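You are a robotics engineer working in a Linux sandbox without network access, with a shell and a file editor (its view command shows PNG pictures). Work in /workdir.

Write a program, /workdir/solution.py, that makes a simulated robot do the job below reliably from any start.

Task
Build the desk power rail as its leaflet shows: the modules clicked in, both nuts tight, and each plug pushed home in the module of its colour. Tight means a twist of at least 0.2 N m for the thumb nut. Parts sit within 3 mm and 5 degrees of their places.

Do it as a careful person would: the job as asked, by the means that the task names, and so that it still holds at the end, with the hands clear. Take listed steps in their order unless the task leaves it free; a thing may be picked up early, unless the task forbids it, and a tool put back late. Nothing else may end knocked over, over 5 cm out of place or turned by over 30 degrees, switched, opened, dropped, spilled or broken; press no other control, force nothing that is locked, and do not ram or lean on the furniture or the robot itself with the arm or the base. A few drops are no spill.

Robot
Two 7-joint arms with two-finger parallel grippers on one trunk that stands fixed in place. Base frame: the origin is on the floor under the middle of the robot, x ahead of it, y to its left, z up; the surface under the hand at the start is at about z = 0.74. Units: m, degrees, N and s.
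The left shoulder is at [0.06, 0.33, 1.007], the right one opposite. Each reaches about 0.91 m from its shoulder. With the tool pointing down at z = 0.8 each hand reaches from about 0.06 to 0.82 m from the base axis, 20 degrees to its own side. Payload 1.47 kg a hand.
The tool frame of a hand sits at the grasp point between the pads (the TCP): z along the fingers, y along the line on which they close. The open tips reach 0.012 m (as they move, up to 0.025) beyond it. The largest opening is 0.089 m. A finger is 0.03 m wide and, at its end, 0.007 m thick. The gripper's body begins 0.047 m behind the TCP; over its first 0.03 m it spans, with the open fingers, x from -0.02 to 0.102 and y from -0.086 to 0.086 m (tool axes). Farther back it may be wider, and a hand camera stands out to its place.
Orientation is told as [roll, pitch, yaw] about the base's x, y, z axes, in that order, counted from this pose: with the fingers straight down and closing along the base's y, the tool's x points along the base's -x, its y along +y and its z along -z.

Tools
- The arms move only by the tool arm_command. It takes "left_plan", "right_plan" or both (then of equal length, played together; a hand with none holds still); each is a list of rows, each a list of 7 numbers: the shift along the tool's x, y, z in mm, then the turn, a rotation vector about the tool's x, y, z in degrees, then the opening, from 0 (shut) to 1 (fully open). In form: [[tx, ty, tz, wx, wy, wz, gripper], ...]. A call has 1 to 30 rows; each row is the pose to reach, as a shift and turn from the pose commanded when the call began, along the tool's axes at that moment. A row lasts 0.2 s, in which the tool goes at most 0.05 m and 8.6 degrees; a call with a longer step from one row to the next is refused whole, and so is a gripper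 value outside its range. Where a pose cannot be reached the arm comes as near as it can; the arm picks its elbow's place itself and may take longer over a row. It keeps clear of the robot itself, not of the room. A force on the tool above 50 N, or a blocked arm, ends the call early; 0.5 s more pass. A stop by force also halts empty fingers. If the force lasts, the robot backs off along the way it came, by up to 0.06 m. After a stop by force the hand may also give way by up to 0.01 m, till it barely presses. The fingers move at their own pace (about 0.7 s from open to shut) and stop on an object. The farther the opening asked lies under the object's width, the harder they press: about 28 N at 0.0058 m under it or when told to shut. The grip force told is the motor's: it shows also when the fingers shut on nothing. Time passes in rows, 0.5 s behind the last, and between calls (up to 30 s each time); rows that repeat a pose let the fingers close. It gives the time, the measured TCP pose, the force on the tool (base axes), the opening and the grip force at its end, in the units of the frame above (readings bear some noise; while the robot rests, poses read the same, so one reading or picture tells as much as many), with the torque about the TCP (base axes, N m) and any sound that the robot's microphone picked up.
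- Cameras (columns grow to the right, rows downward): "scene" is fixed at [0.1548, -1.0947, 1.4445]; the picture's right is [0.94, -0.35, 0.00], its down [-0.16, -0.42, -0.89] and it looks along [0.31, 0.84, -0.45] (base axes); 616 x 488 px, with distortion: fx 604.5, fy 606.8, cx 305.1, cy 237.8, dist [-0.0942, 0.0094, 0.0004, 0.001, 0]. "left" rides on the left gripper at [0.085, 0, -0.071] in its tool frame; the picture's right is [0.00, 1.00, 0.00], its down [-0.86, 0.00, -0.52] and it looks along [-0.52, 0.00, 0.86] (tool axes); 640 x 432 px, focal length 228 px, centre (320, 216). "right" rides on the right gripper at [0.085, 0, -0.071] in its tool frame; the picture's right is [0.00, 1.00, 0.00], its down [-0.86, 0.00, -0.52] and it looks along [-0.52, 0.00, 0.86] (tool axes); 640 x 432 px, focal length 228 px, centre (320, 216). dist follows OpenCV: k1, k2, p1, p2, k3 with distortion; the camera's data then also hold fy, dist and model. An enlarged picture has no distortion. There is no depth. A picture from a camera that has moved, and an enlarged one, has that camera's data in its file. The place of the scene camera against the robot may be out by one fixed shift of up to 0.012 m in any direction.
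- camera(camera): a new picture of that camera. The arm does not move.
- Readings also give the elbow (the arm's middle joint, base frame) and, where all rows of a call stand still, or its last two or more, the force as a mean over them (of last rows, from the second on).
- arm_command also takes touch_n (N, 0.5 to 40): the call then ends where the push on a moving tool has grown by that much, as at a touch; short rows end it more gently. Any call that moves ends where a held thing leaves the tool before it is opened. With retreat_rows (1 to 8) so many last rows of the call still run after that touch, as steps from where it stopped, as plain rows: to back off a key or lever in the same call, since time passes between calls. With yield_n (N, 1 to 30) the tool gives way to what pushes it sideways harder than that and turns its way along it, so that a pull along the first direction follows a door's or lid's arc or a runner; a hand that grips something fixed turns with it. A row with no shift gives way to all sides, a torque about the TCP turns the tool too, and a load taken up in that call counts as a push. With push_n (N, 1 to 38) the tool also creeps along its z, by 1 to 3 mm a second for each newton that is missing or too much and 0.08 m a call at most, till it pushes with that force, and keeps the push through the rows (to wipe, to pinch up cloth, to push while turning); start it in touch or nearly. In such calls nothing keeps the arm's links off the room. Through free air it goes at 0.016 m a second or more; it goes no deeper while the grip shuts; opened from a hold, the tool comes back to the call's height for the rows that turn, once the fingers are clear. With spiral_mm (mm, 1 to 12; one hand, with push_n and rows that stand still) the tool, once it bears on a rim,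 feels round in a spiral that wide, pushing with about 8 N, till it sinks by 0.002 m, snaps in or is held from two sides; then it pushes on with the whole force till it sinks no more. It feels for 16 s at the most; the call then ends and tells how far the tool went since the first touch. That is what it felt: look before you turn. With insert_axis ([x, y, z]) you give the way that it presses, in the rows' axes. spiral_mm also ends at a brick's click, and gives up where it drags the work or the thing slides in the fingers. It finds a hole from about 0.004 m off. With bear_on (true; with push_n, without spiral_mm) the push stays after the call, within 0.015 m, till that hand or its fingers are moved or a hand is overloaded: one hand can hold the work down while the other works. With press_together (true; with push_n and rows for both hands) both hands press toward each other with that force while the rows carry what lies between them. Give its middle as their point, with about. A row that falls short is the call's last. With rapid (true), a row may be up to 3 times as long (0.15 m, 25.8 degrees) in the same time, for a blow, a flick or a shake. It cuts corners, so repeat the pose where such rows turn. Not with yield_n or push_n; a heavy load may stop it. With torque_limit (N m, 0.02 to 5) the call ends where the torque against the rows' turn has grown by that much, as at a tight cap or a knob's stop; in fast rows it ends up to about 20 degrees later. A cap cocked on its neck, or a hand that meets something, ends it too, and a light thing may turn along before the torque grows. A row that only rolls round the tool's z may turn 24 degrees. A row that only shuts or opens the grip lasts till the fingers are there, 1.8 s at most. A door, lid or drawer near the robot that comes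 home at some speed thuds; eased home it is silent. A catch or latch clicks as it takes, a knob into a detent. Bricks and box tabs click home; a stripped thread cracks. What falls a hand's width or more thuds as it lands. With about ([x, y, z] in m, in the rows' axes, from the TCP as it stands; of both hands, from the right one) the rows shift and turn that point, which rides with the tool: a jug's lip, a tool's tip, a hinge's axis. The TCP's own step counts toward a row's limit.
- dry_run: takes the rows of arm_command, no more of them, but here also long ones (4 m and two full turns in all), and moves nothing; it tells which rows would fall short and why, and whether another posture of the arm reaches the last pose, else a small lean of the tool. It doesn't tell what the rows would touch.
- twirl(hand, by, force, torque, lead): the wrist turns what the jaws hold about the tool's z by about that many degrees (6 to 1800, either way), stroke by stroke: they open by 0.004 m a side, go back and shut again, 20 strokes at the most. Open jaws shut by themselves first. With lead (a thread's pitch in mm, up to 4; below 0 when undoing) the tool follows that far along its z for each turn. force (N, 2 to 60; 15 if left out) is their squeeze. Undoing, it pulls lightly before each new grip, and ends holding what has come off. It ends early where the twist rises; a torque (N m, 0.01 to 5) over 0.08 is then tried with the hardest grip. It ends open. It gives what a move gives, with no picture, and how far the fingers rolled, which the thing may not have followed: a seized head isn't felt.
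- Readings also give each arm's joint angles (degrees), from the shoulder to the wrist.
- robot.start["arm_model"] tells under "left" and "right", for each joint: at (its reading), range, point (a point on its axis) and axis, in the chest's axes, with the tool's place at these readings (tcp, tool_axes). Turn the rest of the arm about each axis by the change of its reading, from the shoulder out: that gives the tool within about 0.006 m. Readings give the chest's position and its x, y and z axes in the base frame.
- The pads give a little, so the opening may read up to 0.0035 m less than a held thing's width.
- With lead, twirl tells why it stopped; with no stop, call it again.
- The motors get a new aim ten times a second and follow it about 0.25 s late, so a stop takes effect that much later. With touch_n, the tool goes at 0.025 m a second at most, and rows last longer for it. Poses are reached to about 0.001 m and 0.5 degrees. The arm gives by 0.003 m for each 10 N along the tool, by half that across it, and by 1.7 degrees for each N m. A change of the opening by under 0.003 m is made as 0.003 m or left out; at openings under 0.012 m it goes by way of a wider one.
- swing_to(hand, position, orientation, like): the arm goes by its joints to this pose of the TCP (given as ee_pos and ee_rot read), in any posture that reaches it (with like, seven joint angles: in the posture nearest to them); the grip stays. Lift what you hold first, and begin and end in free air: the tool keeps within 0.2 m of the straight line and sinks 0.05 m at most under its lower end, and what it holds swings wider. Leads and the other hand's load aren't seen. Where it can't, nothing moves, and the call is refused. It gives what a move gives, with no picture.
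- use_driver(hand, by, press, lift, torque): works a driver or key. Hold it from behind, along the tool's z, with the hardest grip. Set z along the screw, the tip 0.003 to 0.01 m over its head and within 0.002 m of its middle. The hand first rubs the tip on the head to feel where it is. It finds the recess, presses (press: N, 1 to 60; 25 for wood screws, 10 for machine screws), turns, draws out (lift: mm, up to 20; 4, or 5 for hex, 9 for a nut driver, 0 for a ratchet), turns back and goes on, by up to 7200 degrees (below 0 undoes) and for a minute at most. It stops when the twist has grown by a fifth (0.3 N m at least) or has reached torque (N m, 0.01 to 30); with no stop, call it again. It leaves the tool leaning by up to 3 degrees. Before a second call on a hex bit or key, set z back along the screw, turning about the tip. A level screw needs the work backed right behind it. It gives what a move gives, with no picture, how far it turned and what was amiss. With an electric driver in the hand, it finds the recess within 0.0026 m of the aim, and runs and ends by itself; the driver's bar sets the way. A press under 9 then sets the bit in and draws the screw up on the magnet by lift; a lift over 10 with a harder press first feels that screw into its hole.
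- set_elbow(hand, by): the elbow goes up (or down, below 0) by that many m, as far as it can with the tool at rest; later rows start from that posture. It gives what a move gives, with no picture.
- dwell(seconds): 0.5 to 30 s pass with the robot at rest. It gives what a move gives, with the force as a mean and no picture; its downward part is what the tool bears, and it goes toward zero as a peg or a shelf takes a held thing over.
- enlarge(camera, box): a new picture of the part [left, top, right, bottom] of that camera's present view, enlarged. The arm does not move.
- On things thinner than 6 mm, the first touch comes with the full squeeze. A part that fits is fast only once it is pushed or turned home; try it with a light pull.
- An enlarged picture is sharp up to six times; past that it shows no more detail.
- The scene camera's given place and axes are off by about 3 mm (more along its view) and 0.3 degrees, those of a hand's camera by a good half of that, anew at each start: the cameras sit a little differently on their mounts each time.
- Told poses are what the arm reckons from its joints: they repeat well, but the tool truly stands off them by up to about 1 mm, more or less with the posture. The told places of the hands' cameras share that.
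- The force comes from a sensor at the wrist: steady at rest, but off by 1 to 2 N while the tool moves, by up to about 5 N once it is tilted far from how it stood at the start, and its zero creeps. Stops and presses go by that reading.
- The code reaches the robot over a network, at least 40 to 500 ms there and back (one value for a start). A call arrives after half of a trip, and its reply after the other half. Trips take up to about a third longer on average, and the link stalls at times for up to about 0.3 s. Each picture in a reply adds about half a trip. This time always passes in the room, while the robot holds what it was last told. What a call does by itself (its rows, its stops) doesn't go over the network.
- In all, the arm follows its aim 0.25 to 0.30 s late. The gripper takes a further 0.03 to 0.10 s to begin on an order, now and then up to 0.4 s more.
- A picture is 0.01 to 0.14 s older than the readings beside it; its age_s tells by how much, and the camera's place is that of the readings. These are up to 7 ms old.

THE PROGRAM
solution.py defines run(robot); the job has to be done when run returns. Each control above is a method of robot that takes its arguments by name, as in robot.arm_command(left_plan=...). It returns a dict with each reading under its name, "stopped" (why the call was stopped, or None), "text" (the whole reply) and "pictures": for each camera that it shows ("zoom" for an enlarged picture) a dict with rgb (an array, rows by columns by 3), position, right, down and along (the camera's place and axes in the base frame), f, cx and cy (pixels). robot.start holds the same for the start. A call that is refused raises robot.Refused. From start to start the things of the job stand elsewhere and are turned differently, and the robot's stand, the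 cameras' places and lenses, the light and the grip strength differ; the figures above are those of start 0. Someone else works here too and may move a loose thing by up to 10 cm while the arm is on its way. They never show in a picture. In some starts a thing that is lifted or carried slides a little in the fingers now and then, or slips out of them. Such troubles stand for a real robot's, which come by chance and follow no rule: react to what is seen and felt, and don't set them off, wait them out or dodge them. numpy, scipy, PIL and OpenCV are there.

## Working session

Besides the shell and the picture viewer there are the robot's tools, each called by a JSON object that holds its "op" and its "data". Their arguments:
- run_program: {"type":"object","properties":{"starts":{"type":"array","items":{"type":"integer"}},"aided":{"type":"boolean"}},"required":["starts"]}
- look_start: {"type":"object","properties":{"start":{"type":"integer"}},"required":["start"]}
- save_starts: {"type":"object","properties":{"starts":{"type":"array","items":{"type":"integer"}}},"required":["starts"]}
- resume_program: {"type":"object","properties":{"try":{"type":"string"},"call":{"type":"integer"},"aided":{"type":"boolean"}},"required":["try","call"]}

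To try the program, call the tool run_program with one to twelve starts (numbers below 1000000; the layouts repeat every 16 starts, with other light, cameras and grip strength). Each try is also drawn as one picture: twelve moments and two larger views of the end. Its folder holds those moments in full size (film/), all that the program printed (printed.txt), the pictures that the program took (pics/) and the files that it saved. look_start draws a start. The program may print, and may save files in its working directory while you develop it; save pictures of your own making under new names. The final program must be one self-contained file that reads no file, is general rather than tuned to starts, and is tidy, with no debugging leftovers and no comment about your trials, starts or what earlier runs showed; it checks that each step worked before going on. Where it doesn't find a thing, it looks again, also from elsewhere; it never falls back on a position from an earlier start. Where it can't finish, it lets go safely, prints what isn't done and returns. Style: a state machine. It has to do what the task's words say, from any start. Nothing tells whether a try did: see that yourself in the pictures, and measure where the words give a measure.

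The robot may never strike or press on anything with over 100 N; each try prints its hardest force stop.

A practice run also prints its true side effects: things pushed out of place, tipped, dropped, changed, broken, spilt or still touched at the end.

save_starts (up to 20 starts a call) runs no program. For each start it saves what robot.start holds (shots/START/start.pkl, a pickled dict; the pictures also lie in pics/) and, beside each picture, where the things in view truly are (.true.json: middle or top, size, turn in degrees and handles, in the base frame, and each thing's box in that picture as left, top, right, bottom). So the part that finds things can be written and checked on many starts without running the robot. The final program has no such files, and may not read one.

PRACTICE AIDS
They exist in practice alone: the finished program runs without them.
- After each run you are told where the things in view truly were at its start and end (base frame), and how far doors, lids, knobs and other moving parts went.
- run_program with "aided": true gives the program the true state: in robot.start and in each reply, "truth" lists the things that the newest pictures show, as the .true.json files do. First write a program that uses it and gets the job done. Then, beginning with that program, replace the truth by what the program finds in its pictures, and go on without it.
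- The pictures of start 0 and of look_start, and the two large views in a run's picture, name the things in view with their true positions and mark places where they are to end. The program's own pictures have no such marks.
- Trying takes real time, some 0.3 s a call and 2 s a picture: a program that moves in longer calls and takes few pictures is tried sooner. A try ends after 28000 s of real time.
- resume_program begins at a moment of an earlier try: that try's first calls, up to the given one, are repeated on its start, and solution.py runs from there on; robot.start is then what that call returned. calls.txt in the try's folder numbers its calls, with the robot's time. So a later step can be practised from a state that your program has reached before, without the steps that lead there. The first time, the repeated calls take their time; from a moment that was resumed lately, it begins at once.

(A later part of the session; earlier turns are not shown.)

```bash
cd /workdir; cat src/c_arm.py
```

```text
# ---------------------------------------------------------- arms and cameras

FULL_GAP = 88.8 * MM
ROW_SHIFT, ROW_TURN = 40 * MM, 8.0
GIVE_PER_NEWTON = 0.65 * MM
NOMINAL_MOUNT = pose([0.085, 0, -0.071], np.array([Y, -unit([0.8563, 0, 0.5165]), unit([-0.5165, 0, 0.8563])]).T)


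class Setback(Exception):
    """A step did not work out; the state machine looks again and retries."""


class Dropped(Setback):
    """The part has left the fingers."""


class OutOfReach(Setback):
    """The arm fell short of a pose."""


class Picture:
    """A pinhole picture with the pose of its camera and of the hand that took it."""

    def __init__(self, shot, camera, tool, gap, balance=(0.0, 0.0)):
        self.rgb, self.balance = shot["rgb"], np.asarray(balance)
        self.f, self.centre = shot["f"], np.array([shot["cx"], shot["cy"]])
        self.camera, self.tool, self.gap, self.fingers = camera, tool, gap, finger_shape(gap)
        self.size = np.array(self.rgb.shape[1::-1])
        self.field = EdgeField(self)

    @property
    def eye(self):
        return self.camera[:3, 3]

    def project(self, points):
        local = (np.asarray(points) - self.eye) @ self.camera[:3, :3]
        return self.centre + self.f * local[..., :2] / np.maximum(local[..., 2:], 1e-3) - 0.5

    def rays(self, pixels):
        flat = (np.asarray(pixels) + 0.5 - self.centre) / self.f
        return np.concatenate([flat, np.ones_like(flat[..., :1])], axis=-1) @ self.camera[:3, :3].T

    def at_height(self, pixels, z):
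        rays = self.rays(pixels)
        return self.eye + rays * (z - self.eye[2]) / rays[..., 2:]


class Link:
    """The robot's calls, keeping the newest readings and whether a snap has been heard."""

    def __init__(self, robot):
        self.robot, self.readings, self.snapped = robot, robot.start, False

    def __call__(self, name, **arguments):
        try:
            reply = getattr(self.robot, name)(**arguments)
        except self.robot.Refused as refusal:
            raise Setback(f"{name} was refused: {refusal}") from refusal
        if "left_ee_pos" in reply:
            self.readings = reply
        self.snapped |= any(line.startswith("heard") and "snap" in line for line in reply["text"].splitlines())
        return reply


class Arm:
    """One arm with its gripper and camera."""

    def __init__(self, link, side):
        self.link, self.side = link, side
        self.sign = 1 if side == "left" else -1
        start = link.readings
        chest = pose(start["chest position"], np.array(start["chest axes"]).T)
        self.chain = Kinematics(start["arm_model"][side], chest)
        self.aim, self.opening = self.tool, FULL_GAP
        self.holding, self.arrivals, self.zero = False, 0, np.zeros(3)
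        self.home = pose([0.36, self.sign * 0.42, 1.0], hand_down(180))
        self.mount, self.told_mounts, self.balance = NOMINAL_MOUNT, [], np.zeros(2)

    def read(self, name):
        return self.link.readings[f"{self.side}_{name}"]

    @property
    def tool(self):
        R = Rotation.from_euler("xyz", self.read("ee_rot"), degrees=True).as_matrix()
        return pose(self.read("ee_pos"), R @ FINGERS_DOWN)

    @property
    def joints(self):
        return np.radians(self.read("joint angles"))

    @property
    def gap(self):
        return self.read("finger_gap")

    @property
    def force(self):
        return np.array(self.read("contact_force")) - self.zero

    @property
    def awry(self):
        """Whether the arm has drifted far from its elbow-up posture."""
        q, slack = self.chain.solve([self.aim])
        return slack[0] > 0 and np.degrees(np.abs(q[0] - self.joints))[[2, 4]].max() > 60

    def play(self, poses, **options):
        """Run through the poses, a row each; tells whether a touch or a search ended the call."""
        while poses:
            start, local = self.aim, [inverse(self.aim) @ T for T in poses[:30]]
            wide = [i for i, T in enumerate(local) if i and np.linalg.norm(rotvec(T[:3, :3])) > 165]
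            rows = [[*map(float, T[:3, 3] / MM), *map(float, rotvec(T[:3, :3])), float(self.opening / FULL_GAP)]
                    for T in local[:min(wide, default=30)]]
            reply = self.link("arm_command", **{f"{self.side}_plan": rows}, **options)
            self.aim, poses, stop = poses[len(rows) - 1], poses[len(rows):], reply["stopped"] or ""
            short = "out of reach" in reply["text"]
            if "on the row's line" in stop:
                way = unit((self.aim - start)[:3, 3])
                self.aim = shifted(self.aim, way * (way @ (self.tool - self.aim)[:3, 3]))
            elif stop or short:
                self.aim, self.arrivals = self.tool, 0
            if "left the tool" in stop and self.holding:
                raise Dropped("the part slipped from the fingers")
            if stop and not options and "left the tool" not in stop or "passed its limit" in stop:
                raise Setback(stop)
            if short:
                raise OutOfReach("a pose was out of reach")
            if stop:
                return True
        return False

    def path(self, goal, start=None, step=ROW_SHIFT, wind=0):
        """Rows on a straight line that start and end gently; `wind` adds whole turns."""
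        start = self.aim if start is None else start
        tilts = [align(-Z, T[:3, 2]) for T in (start, goal)]
        yaw = rotvec(tilts[1].T @ goal[:3, :3] @ start[:3, :3].T @ tilts[0])[2] + 360 * wind
        leans = [rotvec(t) for t in tilts]
        shift = goal[:3, 3] - start[:3, 3]
        way, sweep = np.linalg.norm(shift) + 1e-9, abs(yaw) + np.linalg.norm(leans[1] - leans[0]) + 1e-9
        length = max(way / step, sweep / ROW_TURN, 1e-6)
        ease = min(1.0, length * min(3 * MM / way, 1.5 / sweep))
        marks = [0.0]
        while marks[-1] < length - 1e-9:
            left = length - marks[-1]
            marks.append(marks[-1] + (left if left < 1.7 * ease and len(marks) > 1 else
                                      min(1.0, ease + 1.5 * marks[-1], max(ease, 0.55 * left), left)))
        poses = []
        for s in 1 - np.array(marks[-2::-1]) / length:
            lean = Rotation.from_rotvec(leans[0] + s * (leans[1] - leans[0]), degrees=True).as_matrix()
            poses.append(pose(start[:3, 3] + s * shift, lean @ turn(Z, s * yaw) @ tilts[0].T @ start[:3, :3]))
        return poses

    def arrive(self, poses):
        """Play a path through free air; what the readings show of a drift of the aim is averaged in."""
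        for _ in range(3):
            self.play(poses)
            shift, twist = apart(self.tool, poses[-1])
            astray = shift > 2 * MM or twist > 1.2
            self.arrivals = 1 if astray else self.arrivals + 1
            self.aim = blend(self.aim, self.tool, max(1 / self.arrivals, 0.15))
            if not astray:
                break
            poses = self.path(poses[-1])
        self.zero = self.zero + self.force

    def line(self, goal):
        self.arrive(self.path(goal))

    def withdraw(self, shift):
        """Move off by a shift, or by as much of it as is in reach."""
        with contextlib.suppress(OutOfReach):
            self.line(shifted(self.aim, shift))

    def feel(self, shift, force=4):
        """Shift the tool slowly until it touches something; tells whether it did."""
        return self.play(self.path(shifted(self.aim, shift), step=5 * MM), touch_n=force)

    def bear(self, aim, force, **search):
        """Press straight down with this force, from an aim that may lie to the side."""
        self.play([aim] * 5, push_n=force, insert_axis=(self.aim[:3, :3].T @ -Z).tolist(), **search)
        depth = self.tool[2, 3] - self.force[2] * GIVE_PER_NEWTON
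        self.aim, self.arrivals = pose([*self.aim[:2, 3], depth], self.aim[:3, :3]), 0

    def push(self, force):
        """Press down, easing off what presses sideways."""
        self.bear(shifted(self.aim, self.force * [1, 1, 0] * 0.2 * MM), force)

    def spiral(self, width):
        """Feel round for the way in, this far (mm) from the middle."""
        self.bear(self.aim, 10, spiral_mm=width)

    def unload(self):
        """Take back the arm's wind-up after a push."""
        self.bear(pose([*self.tool[:2, 3], self.aim[2, 3]], self.aim[:3, :3]), 2)

    def set_opening(self, gap):
        gap = float(np.clip(gap, 0, FULL_GAP))
        if abs(gap - self.opening) > 1 * MM:
            self.opening = gap
            self.play([self.aim])

    def follows(self, poses):
        """The least slack of the joints along these poses, from the present posture."""
        q, least = self.joints[None], []
        for T in poses[::-3][::-1]:
            q, miss = self.chain.converge(T[None], q, 4, settle=0.02)
            least.append(self.chain.slack(q)[0] if miss[0] < 2 * MM else -90.0)
        return min(least[len(least) // 4:])

    def swing(self, goal):
        q, _ = self.chain.solve([goal])
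        euler = Rotation.from_matrix(goal[:3, :3] @ FINGERS_DOWN).as_euler("xyz", degrees=True)
        reply = self.link("swing_to", hand=self.side, position=goal[:3, 3].tolist(),
                          orientation=euler.tolist(), like=np.degrees(q[0]).tolist())
        self.aim = self.tool if reply["stopped"] else goal

    def twirl(self, degrees, **options):
        """Turn a nut stroke by stroke; tells whether the twist rose to the torque asked for."""
        reply = self.link("twirl", hand=self.side, by=degrees, **options)
        self.aim, self.opening, self.arrivals = self.tool, self.gap, 0
        return "rose to the torque" in reply["text"]

    def wrap(self, shot):
        axes = np.array([shot["right"], shot["down"], shot["along"]]).T
        told = pose(shot["position"], Rotation.from_matrix(axes).as_matrix())
        self.told_mounts.append(inverse(self.tool) @ told)
        mounts = np.array(self.told_mounts)
        mean = pose(mounts[:, :3, 3].mean(axis=0), Rotation.from_matrix(mounts[:, :3, :3]).mean().as_matrix())
        tool = told @ inverse(mean)
        return Picture(shot, tool @ self.mount, tool, self.gap, self.balance)

    def picture(self, pixel=(320, 216), zoom=1.0):
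        """A picture, enlarged round a pixel of the full view."""
        if zoom <= 1:
            return self.wrap(self.link("camera", camera=self.side)["pictures"][self.side])
        half = np.array([320, 216]) / zoom
        middle = np.clip(pixel, half, np.array([640, 432]) - half)
        box = [*map(float, middle - half), *map(float, middle + half)]
        return self.wrap(self.link("enlarge", camera=self.side, box=box)["pictures"]["zoom"])

    def close_up(self, point, span):
        """A picture that shows about `span` metres from top to bottom round the point."""
        local = apply(inverse(self.tool @ self.mount), point)
        zoom = np.clip(432 * local[2] / (228 * span), 1.0, 6.0)
        return self.picture(np.array([320, 216]) + 228 * local[:2] / local[2], zoom)

    def calibrate(self):
        """Find how the camera sits on the hand, from the edges of the open finger tips."""
        pictures = [self.picture((column, 300), 4) for column in (210, 430)]
        for picture in pictures:
            picture.camera = NOMINAL_MOUNT
        starts = [pose(NOMINAL_MOUNT[:3, 2] * k * MM) for k in (-3, 0, 3)]
        score, T = max((fit(FINGER_TIPS, T, pictures, WIDE + FINE, (5, 5, 5, 0.15, 0.15, 0.15))[::-1] for T in starts), key=first)
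        if score > 0.3:
            self.mount = inverse(T) @ NOMINAL_MOUNT
        return score > 0.3
```

```bash
cd /workdir; cat src/f_kit.py src/h_bench.py
```

```text
# ------------------------------------------------------ the kit and its bench
# Sizes are in mm. The rail's frame lies on the board under the rail's middle, with x
# leading away from the mains end and y toward the leaflet. A part's frame lies under
# its middle and has the rail's axes once the part is in its place.

RAIL_GUESS = pose([0.55, 0, 0.758], turn(Z, -90))
TABLE, FLOOR, WALL_TOP, STUD_X, STUD_TOP = -18.0, 5.0, 16.0, 181.0, 43.0
MODULE_HEIGHT, BLOCK_HEIGHT, PLATE, HOLDER_TOP, HOLDER_Y = 28.0, 22.0, 3.0, 20.0, 180.0
RIDGES = (-161, -115, -69, -23, 23, 46, 69, 92, 115, 138, 161)

RAIL = Shape(
    boxes=[box(400, (s * 23, s * 26)[::s], (0, 13.4)) for s in (-1, 1)]
    + [box(400, (s * 24.5, s * 26)[::s], (0, 15.8)) for s in (-1, 1)],
    drums=[box((s * STUD_X - 3, s * STUD_X + 3), 6, (FLOOR, STUD_TOP - 1)) for s in (-1, 1)],
    marks=[crosswise([x + s * 1.77 for x in RIDGES for s in (-1, 1)], 21, FLOOR),
           *(lengthwise(196, y, z) for y, z in ((23, FLOOR), (23, 13.4), (24.5, 15.8), (26, 15.8))),
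           *(ring(s * STUD_X, 0, STUD_TOP, 4, 12) for s in (-1, 1))],
    bare=True)

NESTED_RAIL = Shape(
    boxes=[*RAIL.boxes, *(box(420, (s * 26.4, s * 37)[::s], (0, 7.4)) for s in (-1, 1)),
           *(box((s * 200.7, s * 210.2)[::s], 74, (0, 7.4)) for s in (-1, 1))],
    drums=RAIL.drums,
    marks=[RAIL.marks, crosswise([-210.2, -200.7, 200.7, 210.2], 22, 7.4), lengthwise(196, 37, 7.4)],
    bare=True)

FASCIA = Shape(
    boxes=[box(400, (s * 20.4, s * 26)[::s], (8, 11)) for s in (-1, 1)]
    + [box(400, (s * 23, s * 26)[::s], (0, 8)) for s in (-1, 1)]
    + [box((s * 162, s * 200)[::s], 52, (8, 11)) for s in (-1, 1)],
    marks=[lengthwise(198, 26, 11), lengthwise(198, 26, 0), lengthwise(160, 20.4, 11),
           crosswise([-200, 200], 24, 11, 1.5 * MM), crosswise([-162, 162], 19, 11, 1.5 * MM),
           *(ring(s * STUD_X, 0, 11, 8) for s in (-1, 1))],
    bare=True)

BLOCK = Shape([box(33.5, 44.5, (2.2, BLOCK_HEIGHT)), box(30, 41, (0, 2.2))], marks=[ring(0, 0, z, 7.6) for z in (0, BLOCK_HEIGHT)])
NUT = Shape(drums=[box(25.2, 25.2, (5, 15)), box(14, 14, (0, 5))], marks=[ring(0, 0, z, 6.5) for z in (0, 15)])


def module(width, marks=(), extra=()):
    return Shape([box(width - 0.8, 44.8, (0.1, 21.6)), box(width, 39.3, (9.3, MODULE_HEIGHT)), *extra], marks=marks)


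def port(x, y):
    return module(22.2, [frame(x, y, MODULE_HEIGHT)])


def plug(x, y, height, rounding, pin):
    return Shape([box(x, y, (0, height)), pin], rounding=rounding * MM)


SOCKET = module(44.9, [ring(0, 0, MODULE_HEIGHT, 34.6, 40), *(ring(0, y, MODULE_HEIGHT, 5.4, 10) for y in (-9.5, 9.5))])
SWITCH = module(44.9, extra=[box(15.4, 25.4, (MODULE_HEIGHT, 31.6))])
CHARGER = Shape([box(24, 35.9, (0, 34.1))], [box(4, (y - 2, y + 2), (-16, 0)) for y in (-9.5, 9.5)], rounding=3.3 * MM)

# Hue (degrees) and strength of each colour, on log channel ratios against a neutral grey.
COLOURS = {"red": (6, 1.05), "orange": (56, 1.1), "yellow": (82, 1.15), "gold": (77, 1.2),
           "green": (142, 0.87), "blue": (233, 0.72), "purple": (300, 0.67)}


class Part:
    """One loose thing of the kit: what it is, where it belongs and where it was last seen."""

    def __init__(self, name, kind, colour, shape, x, z, label=None, stand=None):
        self.name, self.kind, self.colour, self.shape = name, kind, colour, shape
        self.seat = pose(np.array([x, 0, z]) * MM)
        self.label, self.stand, self.looks = label, stand, (shape, colour)
        self.pose = self.last_seen = None
        self.sure_of_way = self.delivered = self.fast = self.placed = False

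    @property
    def middle(self):
        return apply(self.pose, self.shape.middle)

    def forget(self):
        if self.pose is not None:
            self.last_seen, self.pose = self.middle, None


def leaflet_parts():
    """The parts in the order of the leaflet's steps."""
    top = FLOOR + MODULE_HEIGHT
    plate = FLOOR + BLOCK_HEIGHT + PLATE
    return [
        Part("switch module", "module", "black", SWITCH, -138, FLOOR),
        Part("first white socket module", "module", "white", SOCKET, -92, FLOOR),
        Part("second white socket module", "module", "white", SOCKET, -46, FLOOR),
        Part("red socket module", "module", "red", SOCKET, 0, FLOOR, label="middle"),
        Part("blank module", "module", "white", module(22.2), 34.5, FLOOR),
        Part("usb module", "module", "orange", port(5.8, 13.3), 57.5, FLOOR, label="end"),
        Part("phone module", "module", "yellow", port(7.8, 10.4), 80.5, FLOOR, label="end"),
        Part("network module", "module", "blue", port(9.2, 12.9), 103.5, FLOOR, label="end"),
        Part("audio module", "module", "green", module(22.2, [ring(0, 0, MODULE_HEIGHT, 4, 10)]), 126.5, FLOOR, label="end"),
        Part("video module", "module", "purple", port(5.8, 15.3), 149.5, FLOOR, label="end"),
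        Part("first end block", "block", "grey", BLOCK, -STUD_X, FLOOR),
        Part("second end block", "block", "grey", BLOCK, STUD_X, FLOOR),
        Part("fascia", "fascia", "grey", FASCIA, 0, plate - 11),
        Part("first thumb nut", "nut", "gold", NUT, -STUD_X, plate),
        Part("second thumb nut", "nut", "gold", NUT, STUD_X, plate),
        Part("red charger", "plug", "red", CHARGER, 0, top, stand=-300),
        Part("usb stick", "plug", "orange", plug(8.9, 17.6, 27.3, 2.5, box(4.5, 12, (-10, 0))), 57.5, top, stand=-240),
        Part("network tester", "plug", "blue", plug(13.3, 15.4, 29.1, 1.9, box(8, 11.6, (-12, 0))), 103.5, top, stand=-185),
        Part("video stick", "plug", "purple", plug(11.5, 25.5, 40.6, 2.7, box(4.5, 14, (-10, 0))), 149.5, top, stand=-130),
    ]


BOARD = Shape([box((-386, 390), (-76, 243), (-60, 0))], bare=True)
HOLDER = Shape([box((-325, -110), (155, 205), (0, HOLDER_TOP))])
CHANNEL = Shape([*NESTED_RAIL.boxes, box(400, 46, (0, FLOOR))], RAIL.drums, bare=True)
CLOTH = Shape([box((-800, -412), (-140, 235), (-60, TABLE + 4))], bare=True)
FURNITURE = Shape([box((-800, 540), (-335, 258), (-80, TABLE)), box((560, 900), (-230, 300), (-80, 130))], bare=True)
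LEAFLET = Shape([box(1400, (0, 420), (-40, 0))], bare=True)
LEAFLET_FOOT = pose(np.array([0, 256, TABLE]) * MM, turn(X, 60))
SEARCH_AREA = box((-560, 545), (-320, 256), 2000)


def tip_depth(gap):
    """How far the finger tips reach beyond the TCP at this opening."""
    return np.sqrt(0.055 ** 2 - (0.035465 - (FULL_GAP - gap) / 2) ** 2) - 0.030039


def finger_boxes(gap, opening=None):
    """Pad, finger and two links on each side, over all gaps from `gap` up to `opening`."""
    opening = gap if opening is None else opening
    inner, outer, tip, back = gap / MM / 2, opening / MM / 2, tip_depth(gap) / MM - 1, tip_depth(opening) / MM - 1
    sizes = [(32.6, 0, 6.5, -38, 0), (17, 6, 12, -42, -7.5), (26, 0, 30, -70, -42), (26, 30, 48, -90, -53)]
    return np.array([box(x, (s * (inner + y0), s * (outer + y1))[::s], (back + z0, tip + z1))
                     for x, y0, y1, z0, z1 in sizes for s in (-1, 1)])


HAND_BOXES = np.array([box((-23, 29), 104, (-85, -47)), box(76, 104, (-160, -85)), box((-58, -30), 38, (-124, -82)),
                       box((73, 109), 50, (-102, -66)), box((30, 85), 30, (-130, -90)), box(100, 100, (-280, -160))])


def finger_shape(gap):
    return Shape([*finger_boxes(gap), box((-23, 29), 104, (-70, -47))], bare=True)


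FINGER_TIPS = Shape([box(1, 1, (-60, -59))], bare=True, marks=[
    stroke(np.array(a) * [MM, s * MM, MM], np.array(b) * [MM, s * MM, MM], spacing * MM) for s in (-1, 1)
    for a, b, spacing in (((16.3, 50.8, -2), (16.3, 50.8, 8), 0.5), ((15.3, 47.2, 10.6), (15.3, 49.8, 10.6), 0.15),
                          ((-11, 44.4, 11), (11, 44.4, 11), 1.0), ((-15, 44.4, -8), (-15, 44.4, 7), 0.8))])


# --------------------------------------------------------- the bench as known

class Room:
    """The solids of (shape, pose) pairs as boxes, to be kept clear of."""

    def __init__(self, things):
        solids = [(solid, T) for shape, T in things for solid in shape.solids]
        self.centres = np.array([apply(T, solid.mean(axis=0)) for solid, T in solids])
        self.axes = np.array([T[:3, :3] for _, T in solids])
        self.halves = np.array([(solid[1] - solid[0]) / 2 for solid, _ in solids])

    def local(self, points, which=slice(None)):
        return np.einsum("...ok,okj->...oj", points[..., None, :] - self.centres[which], self.axes[which])

    def distances(self, points, which=slice(None)):
        return np.linalg.norm(np.maximum(np.abs(self.local(points, which)) - self.halves[which], 0), axis=-1)

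    def clearance(self, boxes, poses, far=15 * MM):
        """For each pose, the least gap (up to `far`) between the room and boxes that ride with it."""
        poses = np.asarray(poses)
        R, halves = poses[:, :3, :3], (boxes[:, 1] - boxes[:, 0]) / 2
        centres, radii = boxes.mean(axis=1) @ R.transpose(0, 2, 1) + poses[:, None, :3, 3], np.linalg.norm(halves, axis=1)
        gaps = np.full(len(poses), far)
        for b, (half, radius) in enumerate(zip(halves, radii)):
            n, o = np.nonzero(self.distances(centres[:, b]) < radius + far)
            own = R[n].transpose(0, 2, 1) @ self.axes[o]
            ways = np.concatenate([own, np.broadcast_to(np.eye(3), own.shape),
                                   np.cross(own[:, :, None], np.eye(3)).reshape(-1, 9, 3)], axis=1)
            ways /= np.maximum(np.linalg.norm(ways, axis=2, keepdims=True), 1e-6)
            offset = np.einsum("nk,nkj->nj", centres[n, b] - self.centres[o], self.axes[o])
            gap = (np.abs(ways @ offset[..., None]) - np.abs(ways) @ self.halves[o][..., None])[..., 0] \
                - np.abs(ways @ own.transpose(0, 2, 1)) @ half
            np.minimum.at(gaps, n, gap.max(axis=1))
        return gaps

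    def heights(self, places):
        """The height of the topmost surface at each place."""
        start, way = self.local(places * [1, 1, 0]), self.axes[:, 2] + 1e-12
        a, b = (-self.halves - start) / way, (self.halves - start) / way
        bottom, top = np.minimum(a, b).max(axis=2), np.maximum(a, b).min(axis=2)
        return np.where(bottom < top, top, 0.0).max(axis=1)


class Bench:
    """The rail's pose and the parts, and what follows from them."""

    def __init__(self):
        self.rail, self.parts, self.decoys = None, leaflet_parts(), []

    def seat(self, part):
        return self.rail @ part.seat

    def host(self, plug):
        return next(part for part in self.parts if part.kind == "module" and part.colour == plug.colour)

    def known(self, *without):
        return [(part.shape, part.pose) for part in self.parts if part.pose is not None and part not in without]

    def fixtures(self):
        return [(shape, self.rail) for shape in (BOARD, HOLDER, CHANNEL, CLOTH, FURNITURE)] \
            + [(LEAFLET, self.rail @ LEAFLET_FOOT)]

    def room(self, *without):
        return Room(self.fixtures() + self.known(*without))

    def screens(self, place, *without, rail=True, span=0.1):
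        """Gives, for a picture, what may hide things round this place."""
        things = [(shape, T, 0.7 * MM) for shape, T in self.known(*without)]
        things += [(shape, self.rail, -1.5 * MM) for shape in (BOARD, HOLDER, CHANNEL)[:2 + rail]]
        things = [thing for thing in things if Room([thing[:2]]).distances(place).min() < span]
        return lambda picture: [*things, (picture.fingers, picture.tool, 1.5 * MM)]

    def levels(self, place, *without):
        """The heights of the surfaces on which something round this place may rest."""
        around = place + np.vstack([ring(0, 0, 0, d, n)[:, :3] for d, n in ((10, 5), (35, 12), (70, 16))])
        heights = self.room(*without).heights(around)
        heights = heights[(heights > self.rail[2, 3] - 0.025) & (heights < self.rail[2, 3] + 0.04)]
        values, counts = np.unique(np.round(heights / (0.5 * MM)) * 0.5 * MM, return_counts=True)
        return sorted(values[np.argsort(-counts)][:3]) or [self.rail[2, 3] + TABLE * MM]

    def within(self, limits, points, margin=0.0):
        local = apply(inverse(self.rail), points)[..., :2]
        return ((local > limits[0, :2] - margin) & (local < limits[1, :2] + margin)).all(axis=-1)

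    def sight_rail(self, place, pictures, loose=(), along=2.0, reach=0.09):
        """The rail's pose as these pictures show it round a place; gives (score, pose)."""
        back = inverse(self.rail)
        members = [(RAIL, np.eye(4))] + [(part.shape, part.seat) for part in self.parts if part.placed
                                         and Room([(part.shape, self.seat(part))]).distances(place).min() < reach]
        things = [(shape, T, 1.5 * MM) for shape, T in loose]

        def screens(picture):
            return [*things, (picture.fingers, picture.tool, 1.5 * MM)]

        def fitted(start, reaches):
            return fit(assembly, start, pictures, reaches, (along, 2, 1, 0.15, 0.15, 0.5), screens, self.rail[:3, :3])[::-1]

        assembly = Assembly(members, apply(back, place), reach)
        rough = fitted(self.rail, WIDE)[1]
        across = [self.rail @ pose([apply(back, rough[:3, 3])[0], y * MM, 0]) for y in np.arange(-4, 4.1, 1)]
        return fitted(max((fitted(start, FINE[:3]) for start in across), key=first)[1], FINE)

    def white_balance(self, pictures):
        """A camera's colour cast, from the bare board."""
        grid = np.stack(np.meshgrid(np.arange(-370, 370, 8), np.arange(-64, 230, 8), 0), axis=-1).reshape(-1, 3) * MM
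        grid = grid[(np.abs(grid[:, 0]) > 215 * MM) | (np.abs(grid[:, 1] - 42 * MM) > 85 * MM)]
        colours = np.vstack([sample(picture, apply(self.rail, grid)) for picture in pictures])
        return np.median(tones(colours, 0)[1], axis=0) - BOARD_TINT

    def plans(self, pictures):
        """The pictures redrawn over the whole bench, with the known parts left out."""
        centre = apply(self.rail, SEARCH_AREA.mean(axis=0) + 10 * MM * Z)
        half = np.abs(self.rail[:2, :2]) @ (SEARCH_AREA[1, :2] - SEARCH_AREA[0, :2]) / 2
        return [Plan(picture, centre, half, 2.5 * MM, self.known()) for picture in pictures]

    def spots(self, colour, plans, count=4):
        """(Strength, place) pairs where something of this colour shows that is not accounted for."""
        points = plans[0].points
        wood = self.within(BOARD.bounds, points, -10 * MM) & ~self.within(CHANNEL.bounds, points, 2 * MM)
        votes = views = 0
        for plan in plans:
            paint = likeness(colour, plan.tint)
            if colour == "white":
                paint *= ramp(plan.contrast, 0.12, 0.28)
            elif colour == "black":
                paint = np.maximum(paint * ramp(-plan.contrast, 0.25, 0.5), 0.5 * likeness("red", plan.tint))
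            elif colour == "grey":
                paint *= wood * (1 - ramp(np.abs(plan.contrast + 0.1), 0.25, 0.45))
            votes, views = votes + paint * plan.seen, views + plan.seen
        share = (votes / np.maximum(views, 1) * self.within(SEARCH_AREA, points)).astype(np.float32)
        share = cv2.GaussianBlur(share, (0, 0), 5.5 if colour == "black" else 3.5)
        peaks = (share >= cv2.dilate(share, np.ones((13, 13), np.uint8))) & (share > 0.15)
        found = []
        for strength, place in sorted(zip(share[peaks], points[peaks]), key=first, reverse=True):
            weight = np.maximum(share * (np.linalg.norm(points - place, axis=2) < 25 * MM) - 0.5 * strength, 0)
            if all(np.linalg.norm(place - other) > 25 * MM for _, other in found):
                found.append((float(strength), np.tensordot(weight, points, 2) / weight.sum()))
        return [spot for spot in found[:count] if spot[0] > 0.4 * found[0][0]]

    def outlines(self, part, pictures):
        """Places round where a part was last seen whose edges look like its own."""
        place, levels = part.last_seen, self.levels(part.last_seen, part)
        plans = [Plan(p, [*place[:2], np.mean(levels) + 12 * MM], 0.17, 2 * MM, self.known()) for p in self.showing(place, pictures)]
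        poses = [part.shape.resting(R, place, level) for R in attitudes(part, True) for level in levels]
        found = match(part.shape, poses, plans, 0.11, part.colour)
        return [(0.4, apply(T, part.shape.middle)) for T in distinct(found, part, 3)]

    def showing(self, place, pictures, count=2):
        """The pictures that show a place best."""
        def border(picture):
            pixel = picture.project(place)
            return min(*pixel, *(picture.size - pixel)) / picture.f * np.linalg.norm(picture.eye - place)
        ranked = sorted(pictures, key=border, reverse=True)
        return [p for p in ranked if border(p) > 22 * MM][:count] or ranked[:1]

    def examine(self, part, place, pictures, **options):
        return recognise(part, self.showing(place, pictures), place, self.levels(place, part),
                         self.screens(place, part), **options)

    def find_missing(self, pictures, least=0.2):
        """Share out the things that the pictures show among the parts that have no pose."""
        missing = [part for part in self.parts if part.pose is None and part.kind != "fascia"]
        plans, places, found = self.plans(pictures), [], {}
        for part in {part.looks: part for part in missing}.values():
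            spots = self.spots(part.colour, plans)
            if part.last_seen is not None and part.colour not in COLOURS:
                spots += self.outlines(part, pictures)
            for strength, place in spots:
                score, T = self.examine(part, place, pictures, good=0.45)
                middle = apply(T, part.shape.middle)
                if score > least and Room(self.known() + [(CHANNEL, self.rail)]).distances(middle).min() > 2 * MM:
                    k = next((k for k, other in enumerate(places) if np.linalg.norm(other - middle) < 21 * MM), len(places))
                    places[k:k + 1] = places[k:k + 1] or [middle]
                    doubts = sum(looks == part.looks and np.linalg.norm(middle - other) < 20 * MM for looks, other in self.decoys)
                    entry = score * (0.3 + 0.7 * ramp(strength, 0.1, 0.85)) * 0.4 ** doubts, tidy(part, T)
                    found[part.looks, k] = max(entry, found.get((part.looks, k), entry), key=first)
        scores = np.array([[found.get((part.looks, k), [0])[0] for k in range(len(places))] for part in missing])
        for i, k in zip(*linear_sum_assignment(scores.reshape(len(missing), len(places)), maximize=True)):
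            if scores[i, k]:
                missing[i].pose = found[missing[i].looks, k][1]

    def in_holder(self, plug, pictures):
        """The pose of a plug if it stands in its holder, else None."""
        T = self.rail @ pose(np.array([plug.stand, HOLDER_Y, HOLDER_TOP]) * MM)
        views, screens = self.showing(T[:3, 3], pictures, 3), self.screens(T[:3, 3], plug)
        T, score = fit(plug.shape, T, views, WIDE, STANDING, screens)
        if score > 0.2 and painted(plug, T, views, screens) > 0.5:
            return T

    def still_there(self, part, pictures):
        """Whether the pictures show a part where it is believed to lie."""
        place = part.middle
        score, T = settle(part, part.pose, self.showing(place, pictures), self.levels(place, part), self.screens(place, part))
        return score > 0.22 and np.linalg.norm(apply(T, part.shape.middle) - place) < 6 * MM

    def follow_rail(self, place, pictures, loose, reach):
        """Sight the rail round a place and keep up with a board that has slid; gives the sighted pose."""
        score, rail = self.sight_rail(place, pictures, loose, reach=reach)
        if score < 0.2:
            return self.rail
        slide = 0.5 * (apply(rail @ inverse(self.rail), place) - place) * [1, 1, 0]
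        self.rail = shifted(self.rail, slide)
        for part in self.parts:
            part.pose = shifted(part.pose, slide) if part.placed else part.pose
        return rail

    def offset_from_seat(self, part, pictures):
        """The part's pose in the frame of its seat if it is in or just above it, else None."""
        seat, reach = self.seat(part), part.shape.radius + 0.06
        seat = self.follow_rail(seat[:3, 3], pictures, [(part.shape, seat)], reach) @ part.seat
        screens = self.screens(seat[:3, 3], part, span=reach)
        starts = [pose(height * MM * Z) for height in (0, 3, 6, 9)]
        if part.kind == "module":
            starts += [pose(np.array([-tilt / 3, 0, 1.3]) * MM, turn(Y, tilt)) for tilt in (-7, 7)]
        found = [fit(part.shape, seat @ start, pictures, NEAR, (2, 2, 3, 4, 4, 2), screens)[::-1] for start in starts]
        score, T = max(found, key=first)
        if score > 0.25 and (part.kind == "fascia" or painted(part, T, pictures, screens) > 0.4):
            return inverse(seat) @ T

    def find_fascia(self, pictures, near):
        """Search round a pose for the fascia; gives (score, pose)."""
        fascia = next(part for part in self.parts if part.kind == "fascia")
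        screens, found = self.screens(near[:3, 3], fascia, span=0.3), []
        levels = {*self.levels(near[:3, 3], fascia), self.rail[2, 3]}
        poses = [pose([*near[:2, 3], level], turn(Z, heading(near) + yaw)) for yaw in np.arange(-45, 46, 1.5) for level in levels]
        hidden = [] if self.within(CHANNEL.bounds, near[:3, 3]) else [(CHANNEL, self.rail)]
        for picture in self.showing(near[:3, 3], pictures):
            plan = Plan(picture, [*near[:2, 3], min(levels)], 0.36, 2 * MM, hidden)
            for _, T in match(FASCIA, poses, [plan], 0.12)[:3]:
                found.append(fit(FASCIA, T, pictures, WIDE + FINE, screens=screens)[::-1])
        return max(found, key=first)


def find_rail(picture):
    """Search a wide picture for the rail; gives (score, pose)."""
    plan = Plan(picture, RAIL_GUESS[:3, 3], (0.3, 0.5), 2 * MM)
    poses = [RAIL_GUESS @ pose(R=turn(Z, yaw)) for yaw in np.arange(-30, 31, 1.5)]
    rough = match(NESTED_RAIL, poses, [plan], (0.16, 0.27))[:3]
    return max((fit(NESTED_RAIL, T, [picture], WIDE, (20, 20, 3, 0.1, 0.1, 5))[::-1] for _, T in rough), key=first)
```

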